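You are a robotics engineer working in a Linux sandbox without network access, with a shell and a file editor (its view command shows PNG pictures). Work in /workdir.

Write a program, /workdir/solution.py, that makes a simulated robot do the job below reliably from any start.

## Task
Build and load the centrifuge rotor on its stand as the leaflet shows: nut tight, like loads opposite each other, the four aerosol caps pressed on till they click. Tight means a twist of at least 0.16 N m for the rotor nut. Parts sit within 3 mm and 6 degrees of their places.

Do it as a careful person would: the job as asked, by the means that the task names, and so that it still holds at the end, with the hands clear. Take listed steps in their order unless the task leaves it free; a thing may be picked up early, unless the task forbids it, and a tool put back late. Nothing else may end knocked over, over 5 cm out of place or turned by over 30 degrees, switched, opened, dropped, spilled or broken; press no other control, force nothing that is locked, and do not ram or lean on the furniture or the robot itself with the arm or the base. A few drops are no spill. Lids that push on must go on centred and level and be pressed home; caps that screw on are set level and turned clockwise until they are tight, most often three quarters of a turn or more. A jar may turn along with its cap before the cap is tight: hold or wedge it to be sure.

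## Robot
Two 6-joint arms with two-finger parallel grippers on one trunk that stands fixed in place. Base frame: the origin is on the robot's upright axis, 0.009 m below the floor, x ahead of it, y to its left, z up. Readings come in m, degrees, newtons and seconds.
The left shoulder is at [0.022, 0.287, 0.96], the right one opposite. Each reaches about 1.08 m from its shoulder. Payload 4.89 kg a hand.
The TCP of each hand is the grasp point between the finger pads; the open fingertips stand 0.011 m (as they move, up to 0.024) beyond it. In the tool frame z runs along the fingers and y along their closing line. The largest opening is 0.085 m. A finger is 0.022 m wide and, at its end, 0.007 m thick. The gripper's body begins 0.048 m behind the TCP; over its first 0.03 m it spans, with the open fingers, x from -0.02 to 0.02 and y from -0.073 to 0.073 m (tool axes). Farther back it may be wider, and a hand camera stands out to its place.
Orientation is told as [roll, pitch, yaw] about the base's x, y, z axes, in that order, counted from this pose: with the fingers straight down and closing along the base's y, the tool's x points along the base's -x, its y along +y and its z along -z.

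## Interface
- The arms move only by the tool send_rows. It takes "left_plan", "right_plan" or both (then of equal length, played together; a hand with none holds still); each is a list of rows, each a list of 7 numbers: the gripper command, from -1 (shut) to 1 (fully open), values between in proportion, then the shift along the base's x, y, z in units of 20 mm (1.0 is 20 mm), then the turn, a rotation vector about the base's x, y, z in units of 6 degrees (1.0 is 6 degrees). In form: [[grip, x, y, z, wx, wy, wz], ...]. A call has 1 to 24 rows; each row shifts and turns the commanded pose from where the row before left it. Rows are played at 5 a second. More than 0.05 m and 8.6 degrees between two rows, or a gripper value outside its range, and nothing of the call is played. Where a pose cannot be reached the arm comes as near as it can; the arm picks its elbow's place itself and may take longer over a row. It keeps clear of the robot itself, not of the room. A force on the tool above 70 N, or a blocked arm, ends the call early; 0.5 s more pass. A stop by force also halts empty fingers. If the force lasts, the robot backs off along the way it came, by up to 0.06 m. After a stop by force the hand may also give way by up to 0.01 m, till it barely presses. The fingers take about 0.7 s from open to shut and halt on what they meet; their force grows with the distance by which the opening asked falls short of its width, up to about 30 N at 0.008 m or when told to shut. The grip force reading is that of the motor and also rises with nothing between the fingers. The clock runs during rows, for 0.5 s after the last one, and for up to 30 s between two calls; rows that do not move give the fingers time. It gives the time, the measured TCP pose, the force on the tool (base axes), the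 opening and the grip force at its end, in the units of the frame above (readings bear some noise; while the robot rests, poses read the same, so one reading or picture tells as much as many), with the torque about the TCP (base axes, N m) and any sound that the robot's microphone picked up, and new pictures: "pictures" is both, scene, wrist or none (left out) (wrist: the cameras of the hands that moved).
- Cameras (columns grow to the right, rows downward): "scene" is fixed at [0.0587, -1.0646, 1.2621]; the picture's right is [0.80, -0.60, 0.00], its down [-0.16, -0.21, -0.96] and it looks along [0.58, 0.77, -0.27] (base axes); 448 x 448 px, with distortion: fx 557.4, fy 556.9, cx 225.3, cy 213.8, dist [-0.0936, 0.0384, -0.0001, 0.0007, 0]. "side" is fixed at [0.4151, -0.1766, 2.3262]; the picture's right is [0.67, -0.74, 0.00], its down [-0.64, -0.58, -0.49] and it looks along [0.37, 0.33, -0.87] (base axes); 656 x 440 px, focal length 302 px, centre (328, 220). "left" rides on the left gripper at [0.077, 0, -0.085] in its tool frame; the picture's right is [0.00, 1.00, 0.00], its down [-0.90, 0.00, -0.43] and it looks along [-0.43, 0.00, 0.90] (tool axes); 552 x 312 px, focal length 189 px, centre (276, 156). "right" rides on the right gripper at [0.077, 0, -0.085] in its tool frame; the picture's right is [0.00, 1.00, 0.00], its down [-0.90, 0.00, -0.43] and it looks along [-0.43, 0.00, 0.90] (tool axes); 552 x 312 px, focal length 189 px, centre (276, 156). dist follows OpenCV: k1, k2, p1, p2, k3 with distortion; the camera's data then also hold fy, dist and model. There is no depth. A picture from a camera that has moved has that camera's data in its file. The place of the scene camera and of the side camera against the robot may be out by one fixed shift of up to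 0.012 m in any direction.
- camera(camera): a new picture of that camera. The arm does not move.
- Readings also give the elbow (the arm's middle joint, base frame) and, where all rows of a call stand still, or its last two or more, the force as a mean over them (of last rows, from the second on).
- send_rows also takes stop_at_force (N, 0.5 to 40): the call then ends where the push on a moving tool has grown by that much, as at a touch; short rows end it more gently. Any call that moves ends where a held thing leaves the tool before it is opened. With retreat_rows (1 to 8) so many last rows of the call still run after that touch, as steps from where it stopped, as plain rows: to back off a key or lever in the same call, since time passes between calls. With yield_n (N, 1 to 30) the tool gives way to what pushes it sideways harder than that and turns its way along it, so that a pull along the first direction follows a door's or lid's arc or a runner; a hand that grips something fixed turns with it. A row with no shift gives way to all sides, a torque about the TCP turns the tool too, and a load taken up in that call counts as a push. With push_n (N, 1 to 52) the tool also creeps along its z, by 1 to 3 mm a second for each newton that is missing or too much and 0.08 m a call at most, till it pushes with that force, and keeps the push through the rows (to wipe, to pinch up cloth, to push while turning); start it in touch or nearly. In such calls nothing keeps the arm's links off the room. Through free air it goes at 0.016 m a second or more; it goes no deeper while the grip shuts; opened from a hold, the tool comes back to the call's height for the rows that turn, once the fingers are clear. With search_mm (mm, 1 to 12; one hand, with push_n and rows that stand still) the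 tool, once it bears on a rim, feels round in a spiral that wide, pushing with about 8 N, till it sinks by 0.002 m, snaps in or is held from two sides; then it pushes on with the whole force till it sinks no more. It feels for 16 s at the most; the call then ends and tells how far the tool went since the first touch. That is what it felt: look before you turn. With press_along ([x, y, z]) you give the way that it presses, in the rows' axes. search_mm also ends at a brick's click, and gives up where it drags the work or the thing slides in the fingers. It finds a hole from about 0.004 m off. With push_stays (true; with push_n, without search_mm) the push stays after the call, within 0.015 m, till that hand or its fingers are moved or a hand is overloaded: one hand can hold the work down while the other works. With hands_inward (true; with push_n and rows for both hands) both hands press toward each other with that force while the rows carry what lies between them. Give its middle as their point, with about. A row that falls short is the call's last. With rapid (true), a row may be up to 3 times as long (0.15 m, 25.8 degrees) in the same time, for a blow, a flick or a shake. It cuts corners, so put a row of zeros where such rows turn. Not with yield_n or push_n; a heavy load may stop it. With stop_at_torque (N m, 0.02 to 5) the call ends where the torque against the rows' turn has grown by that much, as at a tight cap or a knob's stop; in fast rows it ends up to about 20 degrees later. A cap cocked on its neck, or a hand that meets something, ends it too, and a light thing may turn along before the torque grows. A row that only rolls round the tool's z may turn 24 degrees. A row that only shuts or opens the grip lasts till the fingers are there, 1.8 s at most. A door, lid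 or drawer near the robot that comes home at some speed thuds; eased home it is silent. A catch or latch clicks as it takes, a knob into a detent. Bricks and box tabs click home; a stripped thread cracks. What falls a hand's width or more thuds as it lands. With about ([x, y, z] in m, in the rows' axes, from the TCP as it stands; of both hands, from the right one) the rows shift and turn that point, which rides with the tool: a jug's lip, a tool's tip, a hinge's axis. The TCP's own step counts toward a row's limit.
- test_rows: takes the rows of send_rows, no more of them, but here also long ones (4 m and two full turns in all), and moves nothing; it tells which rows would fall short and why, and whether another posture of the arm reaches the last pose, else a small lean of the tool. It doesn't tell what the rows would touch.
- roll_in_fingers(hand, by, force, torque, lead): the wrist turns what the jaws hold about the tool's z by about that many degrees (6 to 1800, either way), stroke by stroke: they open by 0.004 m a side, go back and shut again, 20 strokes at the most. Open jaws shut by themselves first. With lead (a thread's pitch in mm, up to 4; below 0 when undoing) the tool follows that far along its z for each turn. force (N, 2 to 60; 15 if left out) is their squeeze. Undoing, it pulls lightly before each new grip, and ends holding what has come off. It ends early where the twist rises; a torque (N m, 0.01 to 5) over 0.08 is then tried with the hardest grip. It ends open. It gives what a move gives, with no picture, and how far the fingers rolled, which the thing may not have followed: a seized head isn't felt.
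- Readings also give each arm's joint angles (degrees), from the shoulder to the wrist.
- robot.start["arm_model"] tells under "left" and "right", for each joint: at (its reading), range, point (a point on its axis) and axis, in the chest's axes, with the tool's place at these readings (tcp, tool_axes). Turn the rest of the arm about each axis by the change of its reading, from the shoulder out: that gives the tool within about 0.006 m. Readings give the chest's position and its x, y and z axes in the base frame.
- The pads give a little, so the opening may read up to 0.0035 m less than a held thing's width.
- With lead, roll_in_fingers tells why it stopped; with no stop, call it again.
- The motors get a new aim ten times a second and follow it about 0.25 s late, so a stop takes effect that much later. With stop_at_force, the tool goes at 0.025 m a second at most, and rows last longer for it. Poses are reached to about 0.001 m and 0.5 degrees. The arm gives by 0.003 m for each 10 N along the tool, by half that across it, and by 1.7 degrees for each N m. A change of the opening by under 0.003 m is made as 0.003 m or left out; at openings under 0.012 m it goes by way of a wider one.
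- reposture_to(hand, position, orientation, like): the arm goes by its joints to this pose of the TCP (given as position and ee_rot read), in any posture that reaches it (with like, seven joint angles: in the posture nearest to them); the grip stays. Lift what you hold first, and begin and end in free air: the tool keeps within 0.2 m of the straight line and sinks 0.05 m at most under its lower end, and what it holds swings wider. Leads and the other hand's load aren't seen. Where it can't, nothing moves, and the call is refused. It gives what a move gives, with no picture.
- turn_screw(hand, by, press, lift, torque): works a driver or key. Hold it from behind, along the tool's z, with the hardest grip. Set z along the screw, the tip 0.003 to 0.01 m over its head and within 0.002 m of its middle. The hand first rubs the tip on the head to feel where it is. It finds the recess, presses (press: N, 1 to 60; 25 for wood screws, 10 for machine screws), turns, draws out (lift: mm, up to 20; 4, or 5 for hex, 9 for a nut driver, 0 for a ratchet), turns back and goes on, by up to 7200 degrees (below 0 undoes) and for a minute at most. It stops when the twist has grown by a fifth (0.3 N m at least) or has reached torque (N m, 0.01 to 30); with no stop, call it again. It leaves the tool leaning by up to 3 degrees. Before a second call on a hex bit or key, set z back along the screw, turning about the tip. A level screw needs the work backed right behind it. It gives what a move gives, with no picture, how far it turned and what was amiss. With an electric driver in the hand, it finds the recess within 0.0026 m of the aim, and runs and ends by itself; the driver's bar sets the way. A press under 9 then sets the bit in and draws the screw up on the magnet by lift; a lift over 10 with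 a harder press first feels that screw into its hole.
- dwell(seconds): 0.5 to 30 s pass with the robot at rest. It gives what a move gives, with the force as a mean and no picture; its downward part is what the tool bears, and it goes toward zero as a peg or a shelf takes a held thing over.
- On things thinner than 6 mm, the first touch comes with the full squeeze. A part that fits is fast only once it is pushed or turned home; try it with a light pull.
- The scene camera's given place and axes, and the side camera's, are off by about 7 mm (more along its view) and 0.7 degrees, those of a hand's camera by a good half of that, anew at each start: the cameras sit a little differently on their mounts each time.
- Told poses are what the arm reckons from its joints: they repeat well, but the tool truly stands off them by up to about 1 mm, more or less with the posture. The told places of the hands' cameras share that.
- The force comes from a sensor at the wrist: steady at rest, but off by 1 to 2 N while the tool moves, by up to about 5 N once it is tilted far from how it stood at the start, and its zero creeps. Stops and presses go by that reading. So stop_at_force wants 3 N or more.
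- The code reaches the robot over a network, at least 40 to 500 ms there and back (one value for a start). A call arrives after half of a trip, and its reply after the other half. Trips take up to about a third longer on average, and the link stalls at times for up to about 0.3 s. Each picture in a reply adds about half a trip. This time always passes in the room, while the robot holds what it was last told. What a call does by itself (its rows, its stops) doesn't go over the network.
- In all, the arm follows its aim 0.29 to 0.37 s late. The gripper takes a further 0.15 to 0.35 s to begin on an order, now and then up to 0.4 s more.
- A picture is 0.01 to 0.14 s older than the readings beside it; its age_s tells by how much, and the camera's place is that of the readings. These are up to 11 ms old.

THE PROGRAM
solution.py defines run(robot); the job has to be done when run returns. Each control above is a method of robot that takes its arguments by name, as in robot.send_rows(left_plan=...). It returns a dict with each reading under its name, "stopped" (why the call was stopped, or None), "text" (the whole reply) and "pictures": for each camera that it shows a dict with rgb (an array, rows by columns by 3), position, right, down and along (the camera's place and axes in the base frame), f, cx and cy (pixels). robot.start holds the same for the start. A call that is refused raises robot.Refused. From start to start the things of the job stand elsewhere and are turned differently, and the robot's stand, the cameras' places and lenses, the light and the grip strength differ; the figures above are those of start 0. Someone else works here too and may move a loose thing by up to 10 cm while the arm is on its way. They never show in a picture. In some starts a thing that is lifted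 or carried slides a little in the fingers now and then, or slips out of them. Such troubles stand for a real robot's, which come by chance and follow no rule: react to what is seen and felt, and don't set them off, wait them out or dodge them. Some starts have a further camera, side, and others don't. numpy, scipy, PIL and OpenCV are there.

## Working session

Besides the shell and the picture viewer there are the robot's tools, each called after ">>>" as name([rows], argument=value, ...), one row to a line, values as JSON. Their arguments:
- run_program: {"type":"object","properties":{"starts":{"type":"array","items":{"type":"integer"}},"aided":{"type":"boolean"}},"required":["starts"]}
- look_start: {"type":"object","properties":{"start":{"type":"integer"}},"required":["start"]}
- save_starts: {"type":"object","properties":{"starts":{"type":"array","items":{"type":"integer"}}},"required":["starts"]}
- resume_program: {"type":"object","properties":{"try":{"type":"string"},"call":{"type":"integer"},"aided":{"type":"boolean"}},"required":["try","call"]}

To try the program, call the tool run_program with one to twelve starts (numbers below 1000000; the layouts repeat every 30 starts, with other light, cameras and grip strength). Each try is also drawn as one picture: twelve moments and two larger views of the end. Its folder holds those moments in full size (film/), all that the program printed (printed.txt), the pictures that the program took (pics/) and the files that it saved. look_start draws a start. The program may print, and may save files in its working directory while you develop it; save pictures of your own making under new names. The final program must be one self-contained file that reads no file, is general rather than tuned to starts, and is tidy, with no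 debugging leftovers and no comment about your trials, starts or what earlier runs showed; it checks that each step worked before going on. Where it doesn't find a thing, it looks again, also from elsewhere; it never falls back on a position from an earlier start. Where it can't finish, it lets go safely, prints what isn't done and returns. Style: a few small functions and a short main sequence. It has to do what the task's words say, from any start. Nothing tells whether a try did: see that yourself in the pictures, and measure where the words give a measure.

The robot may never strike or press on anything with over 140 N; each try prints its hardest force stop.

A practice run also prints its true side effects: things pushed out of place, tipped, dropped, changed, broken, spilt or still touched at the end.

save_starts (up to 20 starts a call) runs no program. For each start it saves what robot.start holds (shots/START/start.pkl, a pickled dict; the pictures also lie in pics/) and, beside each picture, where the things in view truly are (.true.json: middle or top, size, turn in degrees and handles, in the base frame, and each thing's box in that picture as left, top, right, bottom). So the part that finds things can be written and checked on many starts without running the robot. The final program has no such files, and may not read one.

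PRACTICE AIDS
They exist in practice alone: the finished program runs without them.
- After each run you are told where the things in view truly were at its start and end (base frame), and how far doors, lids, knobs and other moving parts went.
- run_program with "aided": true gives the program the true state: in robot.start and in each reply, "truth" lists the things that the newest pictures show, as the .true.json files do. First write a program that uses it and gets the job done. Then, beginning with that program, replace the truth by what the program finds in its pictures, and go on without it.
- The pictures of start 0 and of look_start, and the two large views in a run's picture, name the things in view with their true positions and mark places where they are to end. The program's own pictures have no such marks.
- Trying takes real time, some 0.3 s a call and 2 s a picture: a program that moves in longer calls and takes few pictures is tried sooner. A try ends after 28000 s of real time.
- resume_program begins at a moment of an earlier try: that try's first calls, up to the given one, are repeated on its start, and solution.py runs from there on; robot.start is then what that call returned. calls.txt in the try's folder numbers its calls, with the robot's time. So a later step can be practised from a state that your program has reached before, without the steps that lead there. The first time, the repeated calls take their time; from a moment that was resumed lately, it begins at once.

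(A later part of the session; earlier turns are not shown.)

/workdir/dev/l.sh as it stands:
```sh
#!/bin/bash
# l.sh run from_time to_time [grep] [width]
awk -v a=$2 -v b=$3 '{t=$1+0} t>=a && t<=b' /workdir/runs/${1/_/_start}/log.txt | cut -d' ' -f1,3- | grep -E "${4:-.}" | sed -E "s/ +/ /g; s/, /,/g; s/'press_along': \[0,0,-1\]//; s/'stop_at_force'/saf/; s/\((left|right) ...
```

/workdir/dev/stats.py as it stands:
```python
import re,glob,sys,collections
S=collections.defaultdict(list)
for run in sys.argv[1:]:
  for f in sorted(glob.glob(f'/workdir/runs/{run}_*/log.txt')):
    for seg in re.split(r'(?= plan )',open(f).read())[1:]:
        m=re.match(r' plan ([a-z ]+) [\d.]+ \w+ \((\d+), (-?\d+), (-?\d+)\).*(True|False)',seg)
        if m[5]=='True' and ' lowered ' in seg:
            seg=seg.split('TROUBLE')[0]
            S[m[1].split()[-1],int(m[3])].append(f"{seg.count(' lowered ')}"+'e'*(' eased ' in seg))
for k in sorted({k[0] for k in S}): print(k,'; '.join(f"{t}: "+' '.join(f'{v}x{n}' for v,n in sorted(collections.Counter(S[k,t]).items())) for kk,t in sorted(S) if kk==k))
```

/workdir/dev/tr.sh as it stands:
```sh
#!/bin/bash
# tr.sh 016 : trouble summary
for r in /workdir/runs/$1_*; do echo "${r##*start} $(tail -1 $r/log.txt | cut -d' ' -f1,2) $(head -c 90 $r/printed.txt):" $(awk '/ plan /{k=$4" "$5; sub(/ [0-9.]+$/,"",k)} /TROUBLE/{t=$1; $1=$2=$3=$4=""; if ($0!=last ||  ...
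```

>>> run_program(starts=[93,98,99,100,101,102,103,104,105,106,107,109])

```text
start 93: the program ran to its end; ended at 1111 s after 525 calls; force stops 0; side effects: none; picture: runs/024_start93/film.png
truly, at the start (base frame, m): rotor stand middle [0.883, 0.209, 0.796], turned -84.0 degrees; rotor cross middle [0.943, -0.044, 0.764], turned 112.0 degrees; rotor bucket middle [0.683, 0.273, 0.778], turned 55.0 degrees; yellow tube adapter middle [1.051, 0.136, 0.783], turned 179.0 degrees; short yellow sample tube middle [0.77, 0.0, 0.787], turned -84.0 degrees; short yellow sample tube middle [0.774, -0.038, 0.787], turned -84.0 degrees; rotor bucket middle [0.839, 0.547, 0.778], turned -10.0 degrees; red tube adapter middle [0.753, 0.511, 0.783], turned 72.0 degrees; long red sample tube middle [0.778, -0.075, 0.8], turned -84.0 degrees; rotor bucket middle [0.659, 0.563, 0.778], turned 20.0 degrees; yellow tube adapter middle [0.885, 0.384, 0.783], turned -21.0 degrees; short yellow sample tube middle [0.782, -0.113, 0.787], turned -84.0 degrees; short yellow sample tube middle [0.786, -0.151, 0.787], turned -84.0 degrees; rotor bucket middle [1.105, 0.569, 0.778], turned -37.0 degrees; red tube adapter middle [0.781, 0.383, 0.783], turned -30.0 degrees; long red sample tube middle [0.79, -0.189, 0.8], turned -84.0 degrees
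truly, at the end (base frame, m): rotor stand middle [0.883, 0.209, 0.796], turned -84.0 degrees; rotor cross middle [0.883, 0.209, 0.814], turned 96.0 degrees; rotor bucket middle [0.89, 0.136, 0.792], turned 96.0 degrees; yellow tube adapter middle [0.876, 0.28, 0.801], turned 95.0 degrees; short yellow sample tube middle [0.901, 0.138, 0.833], turned -35.0 degrees; short yellow sample tube middle [0.878, 0.135, 0.833], turned -48.0 degrees; rotor bucket middle [0.876, 0.281, 0.792], turned -84.0 degrees; red tube adapter middle [0.811, 0.202, 0.801], turned 6.0 degrees; long red sample tube middle [0.953, 0.217, 0.827], turned -60.0 degrees; rotor bucket middle [0.954, 0.216, 0.792], turned 5.0 degrees; yellow tube adapter middle [0.89, 0.136, 0.801], turned -84.0 degrees; short yellow sample tube middle [0.888, 0.281, 0.833], turned -19.0 degrees; short yellow sample tube middle [0.864, 0.278, 0.833], turned -20.0 degrees; rotor bucket middle [0.81, 0.202, 0.792], turned 6.0 degrees; red tube adapter middle [0.954, 0.216, 0.801], turned 5.0 degrees; long red sample tube middle [0.812, 0.202, 0.827], turned -52.0 degrees
Done.

start 98: the program ran to its end; ended at 1268 s after 539 calls; force stops 0; side effects: none; picture: runs/024_start98/film.png
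truly, at the start (base frame, m): rotor stand middle [0.897, -0.088, 0.796], turned -98.0 degrees; rotor cross middle [0.861, -0.321, 0.764], turned -174.0 degrees; rotor bucket middle [0.994, 0.067, 0.778], turned -92.0 degrees; yellow tube adapter middle [0.895, 0.07, 0.782], turned 19.0 degrees; short yellow sample tube middle [0.695, -0.233, 0.787], turned -94.0 degrees; short yellow sample tube middle [0.692, -0.271, 0.787], turned -94.0 degrees; rotor bucket middle [0.847, 0.16, 0.778], turned 129.0 degrees; red tube adapter middle [0.737, 0.043, 0.782], turned 54.0 degrees; long red sample tube middle [0.69, -0.309, 0.799], turned -94.0 degrees; rotor bucket middle [0.658, 0.109, 0.778], turned -3.0 degrees; yellow tube adapter middle [0.862, 0.295, 0.782], turned -78.0 degrees; short yellow sample tube middle [0.687, -0.347, 0.787], turned -94.0 degrees; short yellow sample tube middle [0.684, -0.385, 0.787], turned -94.0 degrees; rotor bucket middle [0.946, 0.317, 0.778], turned -59.0 degrees; red tube adapter middle [1.017, 0.171, 0.782], turned 53.0 degrees; long red sample tube middle [0.681, -0.423, 0.799], turned -94.0 degrees
truly, at the end (base frame, m): rotor stand middle [0.898, -0.088, 0.796], turned -98.0 degrees; rotor cross middle [0.898, -0.088, 0.814], turned 172.0 degrees; rotor bucket middle [0.825, -0.079, 0.792], turned 172.0 degrees; yellow tube adapter middle [0.887, -0.159, 0.801], turned 82.0 degrees; short yellow sample tube middle [0.894, -0.016, 0.833], turned -102.0 degrees; short yellow sample tube middle [0.917, -0.019, 0.833], turned -131.0 degrees; rotor bucket middle [0.887, -0.159, 0.792], turned 82.0 degrees; red tube adapter middle [0.968, -0.099, 0.801], turned -8.0 degrees; long red sample tube middle [0.968, -0.099,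 0.827], turned -89.0 degrees; rotor bucket middle [0.968, -0.098, 0.792], turned -8.0 degrees; yellow tube adapter middle [0.906, -0.017, 0.801], turned -98.0 degrees; short yellow sample tube middle [0.876, -0.158, 0.833], turned -88.0 degrees; short yellow sample tube middle [0.898, -0.162, 0.833], turned -19.0 degrees; rotor bucket middle [0.907, -0.017, 0.792], turned -98.0 degrees; red tube adapter middle [0.826, -0.079, 0.801], turned -7.0 degrees; long red sample tube middle [0.827, -0.079, 0.827], turned -68.0 degrees
Done.

start 99: the program ran to its end; ended at 1113 s after 494 calls; force stops 0; side effects: none; picture: runs/024_start99/film.png
truly, at the start (base frame, m): rotor stand middle [0.924, 0.131, 0.787], turned 163.0 degrees; rotor cross middle [0.979, -0.167, 0.755], turned 93.0 degrees; rotor bucket middle [0.963, 0.308, 0.769], turned -88.0 degrees; yellow tube adapter middle [0.912, 0.374, 0.774], turned -103.0 degrees; short yellow sample tube middle [0.764, -0.054, 0.778], turned -88.0 degrees; short yellow sample tube middle [0.765, -0.092, 0.778], turned -88.0 degrees; rotor bucket middle [1.042, 0.344, 0.769], turned 2.0 degrees; red tube adapter middle [0.815, 0.308, 0.774], turned 46.0 degrees; long red sample tube middle [0.767, -0.13, 0.791], turned -88.0 degrees; rotor bucket middle [0.941, 0.451, 0.769], turned -94.0 degrees; yellow tube adapter middle [0.792, 0.439, 0.774], turned -104.0 degrees; short yellow sample tube middle [0.768, -0.168, 0.778], turned -88.0 degrees; short yellow sample tube middle [0.769, -0.206, 0.778], turned -88.0 degrees; rotor bucket middle [1.049, 0.484, 0.769], turned -150.0 degrees; red tube adapter middle [0.853, 0.507, 0.774], turned 50.0 degrees; long red sample tube middle [0.77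, -0.244, 0.791], turned -88.0 degrees
truly, at the end (base frame, m): rotor stand middle [0.924, 0.13, 0.787], turned 163.0 degrees; rotor cross middle [0.924, 0.13, 0.805], turned 74.0 degrees; rotor bucket middle [0.943, 0.199, 0.783], turned -106.0 degrees; yellow tube adapter middle [0.943, 0.2, 0.792], turned -106.0 degrees; short yellow sample tube middle [0.914, 0.058, 0.824], turned -42.0 degrees; short yellow sample tube middle [0.954, 0.199, 0.824], turned -61.0 degrees; rotor bucket middle [0.993, 0.112, 0.783], turned -16.0 degrees; red tube adapter middle [0.855, 0.149, 0.792], turned -16.0 degrees; long red sample tube middle [0.994, 0.111, 0.818], turned -69.0 degrees; rotor bucket middle [0.904, 0.061, 0.783], turned -106.0 degrees; yellow tube adapter middle [0.903, 0.06, 0.792], turned -106.0 degrees; short yellow sample tube middle [0.892, 0.064, 0.824], turned -46.0 degrees; short yellow sample tube middle [0.932, 0.205, 0.824], turned -45.0 degrees; rotor bucket middle [0.854, 0.15, 0.783], turned 164.0 degrees; red tube adapter middle [0.993, 0.112, 0.792], turned -16.0 degrees; long red sample tube middle [0.856, 0.149, 0.818], turned -79.0 degrees
Done.

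start 100: the program ran to its end; ended at 977 s after 468 calls; force stops 0; side effects: none; picture: runs/024_start100/film.png
truly, at the start (base frame, m): rotor stand middle [0.826, 0.009, 0.8], turned -86.0 degrees; rotor cross middle [0.852, -0.245, 0.768], turned 100.0 degrees; rotor bucket middle [0.704, 0.355, 0.782], turned 25.0 degrees; yellow tube adapter middle [0.75, 0.203, 0.786], turned 80.0 degrees; short yellow sample tube middle [0.714, -0.179, 0.791], turned -87.0 degrees; short yellow sample tube middle [0.716, -0.217, 0.791], turned -87.0 degrees; rotor bucket middle [0.959, 0.226, 0.782], turned -168.0 degrees; red tube adapter middle [0.979, 0.005, 0.786], turned -36.0 degrees; long red sample tube middle [0.717, -0.255, 0.803], turned -87.0 degrees; rotor bucket middle [0.655, 0.073, 0.782], turned 45.0 degrees; yellow tube adapter middle [0.63, 0.284, 0.786], turned -82.0 degrees; short yellow sample tube middle [0.719, -0.292, 0.791], turned -87.0 degrees; short yellow sample tube middle [0.721, -0.33, 0.791], turned -87.0 degrees; rotor bucket middle [1.09, 0.295, 0.782], turned 145.0 degrees; red tube adapter middle [0.77, 0.441, 0.786], turned -7.0 degrees; long red sample tube middle [0.723, -0.368, 0.803], turned -87.0 degrees
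truly, at the end (base frame, m): rotor stand middle [0.826, 0.009, 0.8], turned -86.0 degrees; rotor cross middle [0.826, 0.009, 0.817], turned 93.0 degrees; rotor bucket middle [0.897, 0.013, 0.795], turned 3.0 degrees; yellow tube adapter middle [0.829, -0.063, 0.805], turned 93.0 degrees; short yellow sample tube middle [0.817, -0.065, 0.836], turned -145.0 degrees; short yellow sample tube middle [0.833, 0.083, 0.836], turned -55.0 degrees; rotor bucket middle [0.823, 0.08, 0.795], turned 94.0 degrees; red tube adapter middle [0.754, 0.006, 0.805], turned 4.0 degrees; long red sample tube middle [0.897, 0.013, 0.831], turned -70.0 degrees; rotor bucket middle [0.83, -0.062, 0.795], turned 93.0 degrees; yellow tube adapter middle [0.822, 0.081, 0.805], turned -86.0 degrees; short yellow sample tube middle [0.84, -0.064, 0.836], turned -9.0 degrees; short yellow sample tube middle [0.81, 0.082, 0.836], turned -9.0 degrees; rotor bucket middle [0.754, 0.006, 0.795], turned -176.0 degrees; red tube adapter middle [0.897, 0.013, 0.805], turned 3.0 degrees; long red sample tube middle [0.756, 0.006, 0.831], turned -68.0 degrees
Done.

start 101: the program ran to its end; ended at 1094 s after 498 calls; force stops 0; side effects: none; picture: runs/024_start101/film.png
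truly, at the start (base frame, m): rotor stand middle [0.861, 0.101, 0.796], turned -96.0 degrees; rotor cross middle [0.906, -0.213, 0.764], turned -82.0 degrees; rotor bucket middle [0.676, 0.218, 0.778], turned 74.0 degrees; yellow tube adapter middle [0.685, 0.357, 0.783], turned -6.0 degrees; short yellow sample tube middle [0.716, -0.117, 0.787], turned -90.0 degrees; short yellow sample tube middle [0.715, -0.155, 0.787], turned -90.0 degrees; rotor bucket middle [0.679, 0.471, 0.778], turned -98.0 degrees; red tube adapter middle [0.755, 0.319, 0.783], turned 29.0 degrees; long red sample tube middle [0.715, -0.193, 0.8], turned -90.0 degrees; rotor bucket middle [0.848, 0.307, 0.778], turned 119.0 degrees; yellow tube adapter middle [0.675, 0.295, 0.783], turned 116.0 degrees; short yellow sample tube middle [0.715, -0.231, 0.787], turned -90.0 degrees; short yellow sample tube middle [0.715, -0.269, 0.787], turned -90.0 degrees; rotor bucket middle [0.907, 0.421, 0.778], turned 132.0 degrees; red tube adapter middle [1.105, 0.415, 0.783], turned -105.0 degrees; long red sample tube middle [0.714, -0.307, 0.8], turned -90.0 degrees
truly, at the end (base frame, m): rotor stand middle [0.861, 0.101, 0.796], turned -96.0 degrees; rotor cross middle [0.861, 0.1, 0.814], turned -98.0 degrees; rotor bucket middle [0.87, 0.172, 0.792], turned 82.0 degrees; yellow tube adapter middle [0.87, 0.171, 0.802], turned -97.0 degrees; short yellow sample tube middle [0.862, 0.029, 0.833], turned -57.0 degrees; short yellow sample tube middle [0.838, 0.031, 0.833], turned -68.0 degrees; rotor bucket middle [0.932, 0.091, 0.792], turned 172.0 degrees; red tube adapter middle [0.931, 0.091, 0.802], turned -8.0 degrees; long red sample tube middle [0.93, 0.091, 0.828], turned -62.0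 degrees; rotor bucket middle [0.85, 0.028, 0.792], turned 82.0 degrees; yellow tube adapter middle [0.85, 0.029, 0.802], turned 82.0 degrees; short yellow sample tube middle [0.881, 0.169, 0.833], turned -36.0 degrees; short yellow sample tube middle [0.859, 0.173, 0.833], turned -32.0 degrees; rotor bucket middle [0.789, 0.11, 0.792], turned 173.0 degrees; red tube adapter middle [0.79, 0.11, 0.802], turned 172.0 degrees; long red sample tube middle [0.791, 0.11, 0.828], turned -65.0 degrees
Done.

start 102: the program ran to its end; ended at 1155 s after 495 calls; force stops 0; side effects: none; picture: runs/024_start102/film.png
truly, at the start (base frame, m): rotor stand middle [0.849, 0.033, 0.796], turned -83.0 degrees; rotor cross middle [0.878, -0.286, 0.764], turned 105.0 degrees; rotor bucket middle [0.898, 0.203, 0.778], turned -88.0 degrees; yellow tube adapter middle [0.692, -0.037, 0.783], turned -134.0 degrees; short yellow sample tube middle [0.701, -0.159, 0.787], turned -88.0 degrees; short yellow sample tube middle [0.703, -0.197, 0.787], turned -88.0 degrees; rotor bucket middle [0.643, 0.12, 0.778], turned -85.0 degrees; red tube adapter middle [0.968, 0.236, 0.783], turned 166.0 degrees; long red sample tube middle [0.704, -0.235, 0.8], turned -88.0 degrees; rotor bucket middle [0.921, 0.316, 0.778], turned 139.0 degrees; yellow tube adapter middle [1.016, 0.419, 0.783], turned 171.0 degrees; short yellow sample tube middle [0.705, -0.273, 0.787], turned -88.0 degrees; short yellow sample tube middle [0.707, -0.311, 0.787], turned -88.0 degrees; rotor bucket middle [0.9, 0.44, 0.778], turned -170.0 degrees; red tube adapter middle [0.806, 0.384, 0.783], turned 7.0 degrees; long red sample tube middle [0.708, -0.349, 0.8], turned -88.0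 degrees
truly, at the end (base frame, m): rotor stand middle [0.849, 0.033, 0.796], turned -83.0 degrees; rotor cross middle [0.849, 0.033, 0.814], turned 97.0 degrees; rotor bucket middle [0.841, 0.104, 0.792], turned -83.0 degrees; yellow tube adapter middle [0.857, -0.038, 0.802], turned -83.0 degrees; short yellow sample tube middle [0.845, -0.039, 0.833], turned -96.0 degrees; short yellow sample tube middle [0.868, -0.035, 0.833], turned -127.0 degrees; rotor bucket middle [0.857, -0.039, 0.792], turned -83.0 degrees; red tube adapter middle [0.777, 0.024, 0.802], turned -173.0 degrees; long red sample tube middle [0.923, 0.042, 0.828], turned -54.0 degrees; rotor bucket middle [0.777, 0.024, 0.792], turned -173.0 degrees; yellow tube adapter middle [0.84, 0.105, 0.802], turned 97.0 degrees; short yellow sample tube middle [0.851, 0.107, 0.833], turned -38.0 degrees; short yellow sample tube middle [0.828, 0.105, 0.833], turned -23.0 degrees; rotor bucket middle [0.92, 0.042, 0.792], turned -173.0 degrees; red tube adapter middle [0.921, 0.042, 0.802], turned 7.0 degrees; long red sample tube middle [0.778, 0.024, 0.828], turned -67.0 degrees
Done.

start 103: the program ran to its end; ended at 1049 s after 464 calls; force stops 0; side effects: none; picture: runs/024_start103/film.png
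truly, at the start (base frame, m): rotor stand middle [0.856, -0.032, 0.791], turned 171.0 degrees; rotor cross middle [0.88, -0.265, 0.76], turned -176.0 degrees; rotor bucket middle [0.886, 0.138, 0.774], turned -91.0 degrees; yellow tube adapter middle [0.782, 0.165, 0.778], turned -110.0 degrees; short yellow sample tube middle [0.667, -0.211, 0.783], turned -91.0 degrees; short yellow sample tube middle [0.666, -0.249, 0.783], turned -91.0 degrees; rotor bucket middle [0.812, 0.262, 0.774], turned 153.0 degrees; red tube adapter middle [0.973, 0.145, 0.778], turned 64.0 degrees; long red sample tube middle [0.665, -0.287, 0.795], turned -91.0 degrees; rotor bucket middle [0.621, 0.183, 0.774], turned 158.0 degrees; yellow tube adapter middle [0.898, 0.352, 0.778], turned -75.0 degrees; short yellow sample tube middle [0.664, -0.325, 0.783], turned -91.0 degrees; short yellow sample tube middle [0.663, -0.363, 0.783], turned -91.0 degrees; rotor bucket middle [0.796, 0.372, 0.774], turned -138.0 degrees; red tube adapter middle [0.683, 0.372, 0.778], turned -133.0 degrees; long red sample tube middle [0.662, -0.401, 0.795], turned -91.0 degrees
truly, at the end (base frame, m): rotor stand middle [0.856, -0.032, 0.791], turned 171.0 degrees; rotor cross middle [0.857, -0.033, 0.809], turned 171.0 degrees; rotor bucket middle [0.868, 0.038, 0.787], turned -99.0 degrees; yellow tube adapter middle [0.868, 0.038, 0.797], turned -99.0 degrees; short yellow sample tube middle [0.879, 0.037, 0.828], turned -55.0 degrees; short yellow sample tube middle [0.856, 0.039, 0.828], turned -54.0 degrees; rotor bucket middle [0.786, -0.022, 0.787], turned 171.0 degrees; red tube adapter middle [0.785, -0.022, 0.797], turned -9.0 degrees; long red sample tube middle [0.926, -0.045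, 0.823], turned -71.0 degrees; rotor bucket middle [0.928, -0.045, 0.787], turned 171.0 degrees; yellow tube adapter middle [0.846, -0.104, 0.797], turned -99.0 degrees; short yellow sample tube middle [0.858, -0.105, 0.828], turned -24.0 degrees; short yellow sample tube middle [0.835, -0.101, 0.828], turned -11.0 degrees; rotor bucket middle [0.846, -0.105, 0.787], turned -99.0 degrees; red tube adapter middle [0.927, -0.045, 0.797], turned 171.0 degrees; long red sample tube middle [0.784, -0.022, 0.823], turned -64.0 degrees
Done.

start 104: the program ran to its end; ended at 1131 s after 522 calls; force stops 0; side effects: none; picture: runs/024_start104/film.png
truly, at the start (base frame, m): rotor stand middle [0.906, -0.041, 0.799], turned -87.0 degrees; rotor cross middle [0.94, -0.284, 0.767], turned -1.0 degrees; rotor bucket middle [0.928, 0.153, 0.781], turned -3.0 degrees; yellow tube adapter middle [0.841, 0.166, 0.785], turned -86.0 degrees; short yellow sample tube middle [0.74, -0.222, 0.79], turned -90.0 degrees; short yellow sample tube middle [0.74, -0.26, 0.79], turned -90.0 degrees; rotor bucket middle [0.672, 0.268, 0.781], turned -45.0 degrees; red tube adapter middle [0.765, 0.195, 0.785], turned -54.0 degrees; long red sample tube middle [0.74, -0.298, 0.802], turned -90.0 degrees; rotor bucket middle [0.919, 0.295, 0.781], turned -89.0 degrees; yellow tube adapter middle [1.003, 0.146, 0.785], turned -171.0 degrees; short yellow sample tube middle [0.741, -0.336, 0.79], turned -90.0 degrees; short yellow sample tube middle [0.741, -0.374, 0.79], turned -90.0 degrees; rotor bucket middle [1.063, 0.283, 0.781], turned -110.0 degrees; red tube adapter middle [0.674, 0.37, 0.785], turned -134.0 degrees; long red sample tube middle [0.741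, -0.412, 0.802], turned -90.0 degrees
truly, at the end (base frame, m): rotor stand middle [0.906, -0.041, 0.799], turned -87.0 degrees; rotor cross middle [0.906, -0.041, 0.817], turned 3.0 degrees; rotor bucket middle [0.833, -0.045, 0.795], turned 3.0 degrees; yellow tube adapter middle [0.902, 0.031, 0.804], turned -87.0 degrees; short yellow sample tube middle [0.912, 0.033, 0.836], turned -40.0 degrees; short yellow sample tube middle [0.889, 0.031, 0.836], turned -98.0 degrees; rotor bucket middle [0.977, -0.036, 0.795], turned 3.0 degrees; red tube adapter middle [0.834, -0.045, 0.804], turned 3.0 degrees; long red sample tube middle [0.977, -0.037, 0.83], turned -74.0 degrees; rotor bucket middle [0.902, 0.03, 0.795], turned -87.0 degrees; yellow tube adapter middle [0.909, -0.113, 0.804], turned -87.0 degrees; short yellow sample tube middle [0.919, -0.112, 0.836], turned -13.0 degrees; short yellow sample tube middle [0.897, -0.113, 0.836], turned -11.0 degrees; rotor bucket middle [0.909, -0.114, 0.795], turned -87.0 degrees; red tube adapter middle [0.977, -0.037, 0.804], turned -177.0 degrees; long red sample tube middle [0.835, -0.044, 0.83], turned -58.0 degrees
Done.

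start 105: the program ran to its end; ended at 905 s after 441 calls; force stops 0; side effects: none; picture: runs/024_start105/film.png
truly, at the start (base frame, m): rotor stand middle [0.857, 0.106, 0.798], turned 28.0 degrees; rotor cross middle [0.911, -0.17, 0.766], turned 95.0 degrees; rotor bucket middle [0.678, 0.412, 0.78], turned -108.0 degrees; yellow tube adapter middle [0.623, 0.328, 0.784], turned -149.0 degrees; short yellow sample tube middle [0.728, -0.087, 0.789], turned -83.0 degrees; short yellow sample tube middle [0.733, -0.125, 0.789], turned -83.0 degrees; rotor bucket middle [0.968, 0.354, 0.78], turned 175.0 degrees; red tube adapter middle [0.893, 0.457, 0.784], turned -84.0 degrees; long red sample tube middle [0.737, -0.163, 0.801], turned -83.0 degrees; rotor bucket middle [0.708, 0.317, 0.78], turned 101.0 degrees; yellow tube adapter middle [1.002, 0.534, 0.784], turned 56.0 degrees; short yellow sample tube middle [0.742, -0.2, 0.789], turned -83.0 degrees; short yellow sample tube middle [0.746, -0.238, 0.789], turned -83.0 degrees; rotor bucket middle [0.783, 0.507, 0.78], turned -44.0 degrees; red tube adapter middle [0.79, 0.411, 0.784], turned -54.0 degrees; long red sample tube middle [0.751, -0.276, 0.801], turned -83.0 degrees
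truly, at the end (base frame, m): rotor stand middle [0.857, 0.105, 0.798], turned 28.0 degrees; rotor cross middle [0.857, 0.105, 0.816], turned 119.0 degrees; rotor bucket middle [0.919, 0.14, 0.794], turned -151.0 degrees; yellow tube adapter middle [0.92, 0.14, 0.803], turned -151.0 degrees; short yellow sample tube middle [0.926, 0.131, 0.835], turned -42.0 degrees; short yellow sample tube middle [0.916, 0.151, 0.835], turned -116.0 degrees; rotor bucket middle [0.822, 0.169, 0.794], turned 119.0 degrees; red tube adapter middle [0.822, 0.168, 0.803], turned -61.0 degrees; long red sample tube middle [0.893, 0.042, 0.829], turned -38.0 degrees; rotor bucket middle [0.892, 0.042, 0.794], turned 119.0 degrees; yellow tube adapter middle [0.794, 0.07, 0.803], turned 29.0 degrees; short yellow sample tube middle [0.801, 0.061, 0.835], turned -10.0 degrees; short yellow sample tube middle [0.789, 0.081, 0.835], turned -73.0 degrees; rotor bucket middle [0.793, 0.07, 0.794], turned -151.0 degrees; red tube adapter middle [0.892, 0.042, 0.803], turned -61.0 degrees; long red sample tube middle [0.822, 0.167, 0.829], turned -63.0 degrees
Done.

start 106: the program ran to its end; ended at 1035 s after 465 calls; force stops 0; side effects: none; picture: runs/024_start106/film.png
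truly, at the start (base frame, m): rotor stand middle [0.805, -0.003, 0.8], turned 167.0 degrees; rotor cross middle [0.885, -0.25, 0.768], turned 172.0 degrees; rotor bucket middle [0.645, 0.191, 0.782], turned -40.0 degrees; yellow tube adapter middle [0.634, 0.105, 0.787], turned 7.0 degrees; short yellow sample tube middle [0.703, -0.184, 0.791], turned -90.0 degrees; short yellow sample tube middle [0.702, -0.222, 0.791], turned -90.0 degrees; rotor bucket middle [0.874, 0.27, 0.782], turned 24.0 degrees; red tube adapter middle [0.64, 0.036, 0.787], turned 12.0 degrees; long red sample tube middle [0.702, -0.26, 0.804], turned -90.0 degrees; rotor bucket middle [1.077, 0.281, 0.782], turned 64.0 degrees; yellow tube adapter middle [0.722, 0.403, 0.787], turned 25.0 degrees; short yellow sample tube middle [0.702, -0.298, 0.791], turned -90.0 degrees; short yellow sample tube middle [0.701, -0.336, 0.791], turned -90.0 degrees; rotor bucket middle [0.969, 0.395, 0.782], turned 48.0 degrees; red tube adapter middle [0.979, 0.278, 0.787], turned -44.0 degrees; long red sample tube middle [0.701, -0.374, 0.804], turned -90.0 degrees
truly, at the end (base frame, m): rotor stand middle [0.805, -0.003, 0.8], turned 167.0 degrees; rotor cross middle [0.804, -0.003, 0.818], turned 166.0 degrees; rotor bucket middle [0.822, 0.067, 0.796], turned -104.0 degrees; yellow tube adapter middle [0.822, 0.067, 0.805], turned 76.0 degrees; short yellow sample tube middle [0.833, 0.065, 0.837], turned -44.0 degrees; short yellow sample tube middle [0.811, 0.072, 0.837], turned -59.0 degrees; rotor bucket middle [0.874, -0.021, 0.796], turned -14.0 degrees; red tube adapter middle [0.874, -0.02, 0.805], turned -14.0 degrees; long red sample tube middle [0.874, -0.021, 0.831], turned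 -75.0 degrees; rotor bucket middle [0.735, 0.014, 0.796], turned 167.0 degrees; yellow tube adapter middle [0.786, -0.072, 0.805], turned 77.0 degrees; short yellow sample tube middle [0.798, -0.074, 0.837], turned -17.0 degrees; short yellow sample tube middle [0.775, -0.069, 0.837], turned -104.0 degrees; rotor bucket middle [0.786, -0.073, 0.796], turned 77.0 degrees; red tube adapter middle [0.734, 0.014, 0.805], turned -13.0 degrees; long red sample tube middle [0.733, 0.015, 0.831], turned -74.0 degrees
Done.

start 107: the program ran to its end; ended at 1044 s after 463 calls; force stops 0; side effects: none; picture: runs/024_start107/film.png
truly, at the start (base frame, m): rotor stand middle [0.831, 0.021, 0.802], turned -83.0 degrees; rotor cross middle [0.911, -0.271, 0.77], turned -81.0 degrees; rotor bucket middle [0.954, 0.188, 0.784], turned -73.0 degrees; yellow tube adapter middle [1.004, 0.027, 0.788], turned -79.0 degrees; short yellow sample tube middle [0.72, -0.189, 0.793], turned -83.0 degrees; short yellow sample tube middle [0.724, -0.226, 0.793], turned -83.0 degrees; rotor bucket middle [0.885, 0.251, 0.784], turned -88.0 degrees; red tube adapter middle [0.698, 0.16, 0.788], turned -113.0 degrees; long red sample tube middle [0.729, -0.264, 0.805], turned -83.0 degrees; rotor bucket middle [0.771, 0.286, 0.784], turned 77.0 degrees; yellow tube adapter middle [0.715, 0.395, 0.788], turned 106.0 degrees; short yellow sample tube middle [0.733, -0.302, 0.793], turned -83.0 degrees; short yellow sample tube middle [0.738, -0.34, 0.793], turned -83.0 degrees; rotor bucket middle [0.988, 0.326, 0.784], turned 75.0 degrees; red tube adapter middle [0.676, 0.318, 0.788], turned -44.0 degrees; long red sample tube middle [0.742, -0.377, 0.805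], turned -83.0 degrees
truly, at the end (base frame, m): rotor stand middle [0.831, 0.021, 0.802], turned -83.0 degrees; rotor cross middle [0.831, 0.021, 0.82], turned -84.0 degrees; rotor bucket middle [0.824, 0.092, 0.798], turned -84.0 degrees; yellow tube adapter middle [0.824, 0.092, 0.807], turned -84.0 degrees; short yellow sample tube middle [0.834, 0.094, 0.839], turned -67.0 degrees; short yellow sample tube middle [0.826, -0.052, 0.839], turned -15.0 degrees; rotor bucket middle [0.838, -0.05, 0.798], turned -84.0 degrees; red tube adapter middle [0.758, 0.013, 0.807], turned -174.0 degrees; long red sample tube middle [0.903, 0.029, 0.833], turned -63.0 degrees; rotor bucket middle [0.902, 0.029, 0.798], turned 6.0 degrees; yellow tube adapter middle [0.838, -0.05, 0.807], turned 96.0 degrees; short yellow sample tube middle [0.849, -0.049, 0.839], turned -1.0 degrees; short yellow sample tube middle [0.811, 0.093, 0.838], turned -17.0 degrees; rotor bucket middle [0.759, 0.013, 0.798], turned 6.0 degrees; red tube adapter middle [0.902, 0.029, 0.807], turned 7.0 degrees; long red sample tube middle [0.758, 0.012, 0.833], turned -47.0 degrees
Done.

start 109: the program ran to its end; ended at 964 s after 468 calls; force stops 0; side effects: none; picture: runs/024_start109/film.png
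truly, at the start (base frame, m): rotor stand middle [0.893, 0.125, 0.803], turned -1.0 degrees; rotor cross middle [0.882, -0.103, 0.771], turned 95.0 degrees; rotor bucket middle [0.911, 0.299, 0.785], turned -83.0 degrees; yellow tube adapter middle [0.709, 0.544, 0.79], turned 174.0 degrees; short yellow sample tube middle [0.724, -0.038, 0.794], turned -87.0 degrees; short yellow sample tube middle [0.726, -0.076, 0.794], turned -87.0 degrees; rotor bucket middle [0.906, 0.398, 0.785], turned -80.0 degrees; red tube adapter middle [0.681, 0.253, 0.79], turned -133.0 degrees; long red sample tube middle [0.727, -0.114, 0.807], turned -87.0 degrees; rotor bucket middle [0.97, 0.517, 0.785], turned 133.0 degrees; yellow tube adapter middle [1.123, 0.377, 0.79], turned 44.0 degrees; short yellow sample tube middle [0.729, -0.152, 0.794], turned -87.0 degrees; short yellow sample tube middle [0.731, -0.19, 0.794], turned -87.0 degrees; rotor bucket middle [0.734, 0.392, 0.785], turned -9.0 degrees; red tube adapter middle [0.782, 0.555, 0.79], turned -106.0 degrees; long red sample tube middle [0.732, -0.228, 0.807], turned -87.0 degrees
truly, at the end (base frame, m): rotor stand middle [0.893, 0.125, 0.803], turned -1.0 degrees; rotor cross middle [0.893, 0.125, 0.821], turned 91.0 degrees; rotor bucket middle [0.892, 0.197, 0.799], turned -90.0 degrees; yellow tube adapter middle [0.893, 0.196, 0.809], turned 90.0 degrees; short yellow sample tube middle [0.905, 0.054, 0.84], turned -41.0 degrees; short yellow sample tube middle [0.882, 0.053, 0.84], turned -59.0 degrees; rotor bucket middle [0.894, 0.054, 0.799], turned -89.0 degrees; red tube adapter middle [0.965, 0.125, 0.809], turned -179.0 degrees; long red sample tube middle [0.966, 0.125, 0.835], turned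 -63.0 degrees; rotor bucket middle [0.82, 0.124, 0.799], turned 0.0 degrees; yellow tube adapter middle [0.893, 0.054, 0.809], turned 91.0 degrees; short yellow sample tube middle [0.904, 0.197, 0.84], turned -42.0 degrees; short yellow sample tube middle [0.882, 0.195, 0.84], turned -26.0 degrees; rotor bucket middle [0.964, 0.125, 0.799], turned 1.0 degrees; red tube adapter middle [0.821, 0.124, 0.809], turned -180.0 degrees; long red sample tube middle [0.822, 0.124, 0.835], turned -62.0 degrees
Done.
```

```bash
cd /workdir/dev && ./tr.sh 024 | cut -c1-400; python3 stats.py 024 | cut -c1-220
```

```text
100 977s cpu48 Done.:
101 1094s cpu55 Done.: 983s [cap] the cap has slid too far in the fingers;
102 1155s cpu64 Done.:
103 1049s cpu44 Done.:
104 1131s cpu48 Done.: 504s [yellow adapter] SLIP; 972s [cap] the cap has slid too far in the fingers;
105 905s cpu45 Done.:
106 1035s cpu48 Done.: 432s [bucket] the bucket has slid too far in the fingers;
107 1044s cpu48 Done.:
109 964s cpu46 Done.: 418s [bucket] gone;
93 1111s cpu94 Done.: 131s [aside yellow] SLIP; 176s [aside yellow] SLIP; 192s [cross] moved; 848s [cap] SLIP;
98 1268s cpu47 Done.: 868s [yellow tube] SLIP;
99 1113s cpu45 Done.: 129s [nut] gone;
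adapter -40: 1ex1; 0: 1x9; 10: 1x22; 20: 1x10; 30: 1x5; 40: 1x1
bucket 0: 1x3; 10: 1x27 1ex4; 20: 1x8; 30: 1x2 3ex1; 40: 1x3 1ex1
cap -50: 1x3 1ex7; 0: 1x1; 10: 1x4 1ex1; 20: 1ex1; 30: 1x5 1ex5; 40: 1x4 1ex3; 50: 1x2 1ex4 2x1 2ex1; 60: 1x5 1ex2
cross 10: 1x5 1ex2; 20: 1x2 1ex1; 30: 1x1; 40: 1x1
nut 0: 1x2; 10: 1x9; 40: 1x1
tube 0: 1x15; 10: 1x35 1ex1; 20: 1x15 1ex2 2ex1; 30: 1x2; 40: 1ex1
```

```bash
cd /workdir/dev && cat > endv.py <<'E'
import sys,glob,os,cv2,numpy as np
ims=[]
for d in sorted(glob.glob(f'/workdir/runs/{sys.argv[1]}_*'),key=lambda d:int(d.split('start')[1])):
    p=max(glob.glob(d+'/pics/*.png'),key=lambda p:int(os.path.basename(p).split('_')[0]))
    im=cv2.resize(cv2.imread(p)[0:260,146:406],None,fx=1.8,fy=1.8,interpolation=cv2.INTER_CUBIC)[::-1,::-1].copy()
    cv2.putText(im,d.split('start')[1],(5,25),0,.9,(0,255,0),2); ims.append(im)
while len(ims)%4: ims.append(0*ims[0])
cv2.imwrite('/tmp/end.png',np.vstack([np.hstack(ims[i:i+4]) for i in range(0,len(ims),4)]))
E
python3 endv.py 024; for d in /workdir/runs/024_*; do echo $(basename $d) snaps $(grep -c "snap" $d/log.txt) torque $(grep " twist True" $d/log.txt | tail -2 | awk '{print $7}') swings $(grep " swing " $d/log.txt | tail -4 | awk '{print $(NF-1)}'); done; for r in 101:930:990 104:930:975 106:395:435; do IFS=: read a b c <<<$r; ./l.sh 024_$a $b $c "plan|hold|lowered|eased|room|TROUBLE|swing" 150; echo; done
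```

```text
024_start100 snaps 4 torque 0.24 0.28 swings 1.17 2.85 1.89 -1.74
024_start101 snaps 4 torque 0.03 0.27 swings -1.45 -2.77 -0.572 -2.1
024_start102 snaps 4 torque 0.07 0.3 swings 1.77 -2.72 2.02 -0.858
024_start103 snaps 4 torque 0.04 0.15 swings -2.76 0.871 -2.37 2.41
024_start104 snaps 4 torque 0.16 0.22 swings 0.955 2.4 -2.28 -1.93
024_start105 snaps 4 torque 0.09 0.25 swings 1.55 2.03 -2.02 -2.21
024_start106 snaps 4 torque 0.27 0.27 swings 1.09 2.14 -2.2 2.05
024_start107 snaps 4 torque 0.21 0.22 swings 1.81 -0.0939 2.18 -0.824
024_start109 snaps 4 torque 0.24 0.29 swings 1.84 0.793 -1.01 -1.73
024_start93 snaps 4 torque 0.24 0.27 swings -0.375 -1.11 -2.32 -2.14
024_start98 snaps 4 torque 0.15 0.29 swings -0.395 -0.506 2.23 -2.06
024_start99 snaps 4 torque 0.23 0.18 swings 1.11 -0.387 2.22 -0.954
939s hold 0.741 [-0.1 -0. -0.2] [-0.1,-0.5,0.1] 0.702 [ 0.3 -0.1 -0.9] [0.0,-0.2,0.0] 
942s lowered [0.2 0.4 0.2] [0.0,-0.3,0.0]
945s plan cap 5 left (58,50,0) [674.4 265. 21.1] [789.8 106.7 81.2] True
963s hold 0.308 [-0.6 -0.3 -0.1] [0.1,-0.1,-0.1] 0.301 [1.9 0.1 2.3] [0.2,-6.5,-0.2] 
963s [127] swing [0.3 2.8 0. ] [0.0,-0.2,-0.4] now -1.28 0.613
963s room 18.2 0.772
968s lowered [ 0.4 -0. 33.2] [-0.3,-0.1,-0.0]
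973s hold 0.322 [-0.5 -0.2 -0.1] [-0.1,0.3,0.1] 0.329 [ 2.3 -0.3 3.3] [-0.1,-5.3,0.1] SLID
973s [129] swing [ 0.3 -0.1 0. ] [-0.0,0.2,-0.6] now -1.07 0.625
973s room 18.4 5.36
978s lowered [ 0.8 -0.6 26.6] [-0.3,0.0,-0.2]
983s hold 0.319 [0.1 0. 0. ] [-0.1,0.2,0.1] 0.375 [-14. 0.5 20.9] [-0.2,-5.1,0.3] SLID
983s [131] swing [-0. 0.1 0. ] [-0.0,3.2,-0.5] now 2.1 0.636
983s room 19.2 10.5
983s !! TROUBLE the cap has slid too far in the fingers
983s hold 0.673 [-0.2 -0. 0.1] [-0.0,0.1,0.1] 0.631 [-1.4 -0. 1. ] [-0.0,0.4,0.0] 
983s plan aside cap 3.68 left (59,0,0) [821. 107.2 156.7] [710. 265. 0.] False
988s hold 0.642 [-0.2 0.3 0.2] [-0.0,0.2,0.0] 0.679 [-1.3 0.3 1. ] [-0.0,0.5,0.1] SLID

934s hold 0.814 [ 0.4 -0.2 -0.1] [0.0,0.6,-0.0] 0.742 [ 0.7 -0.2 -0.8] [0.0,-0.3,-0.0] 
934s [122] swing [ 0.9 -0.1 0.1] [0.0,-0.4,0.2] now -1.11 0.57
934s room 8.99 0.494
940s lowered [-0.1 0. 0.2] [0.1,-0.1,0.1]
950s [123] swing [-0.2 -0.2 0. ] [0.0,1.1,0.5] now -0.0163 0.548
950s plan cap 6.2 right (58,60,0) [696.6 31.7 21. ] [835. -44.8 81. ] True
972s hold 0.356 [ 0.4 -0. 0.2] [0.1,1.4,-0.1] 0.416 [-7.8 -0.4 14.6] [0.4,38.8,-0.1] SLID
972s [128] swing [-0. -0.9 0.2] [-0.0,1.9,-0.1] now 0.43 0.686
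972s room -124 38.8
972s !! TROUBLE the cap has slid too far in the fingers
974s hold 0.817 [-0.2 0.2 -0.1] [0.1,-0.2,-0.1] 0.741 [-0.1 0.1 -0.3] [0.1,-0.1,-0.1] 
974s plan aside cap 11.5 right (59,0,0) [833.2 -45.4 200.1] [665.1 7.8 21.1] False

407s hold 0.862 [-0. -0.3 0.1] [-0.1,-0.4,-0.0] 0.771 [-0.2 -0.3 0.5] [-0.1,-0.3,-0.1] 
407s room 7.59 0.58
411s lowered [-0.1 -0.1 55.2] [0.2,0.0,-0.0]
428s eased [ 4.9 -4.1 48.6] [-0.0,-0.4,0.9]
432s hold 0.351 [ 1.2 -0.2 0.1] [0.0,0.6,0.0] 0.729 [-1.6 0.1 -0.8] [-0.3,12.3,0.3] SLID
432s room 8.46 11.9
432s !! TROUBLE the bucket has slid too far in the fingers
435s hold 0.865 [0.3 0. 0. ] [0.1,0.4,-0.2] 0.795 [ 0.5 -0. -0.6] [0.0,-0.0,-0.1] 
435s plan aside bucket 4.2 left (42,0,0) [737. 27.5 151. ] [650. -80. 0.] False
```

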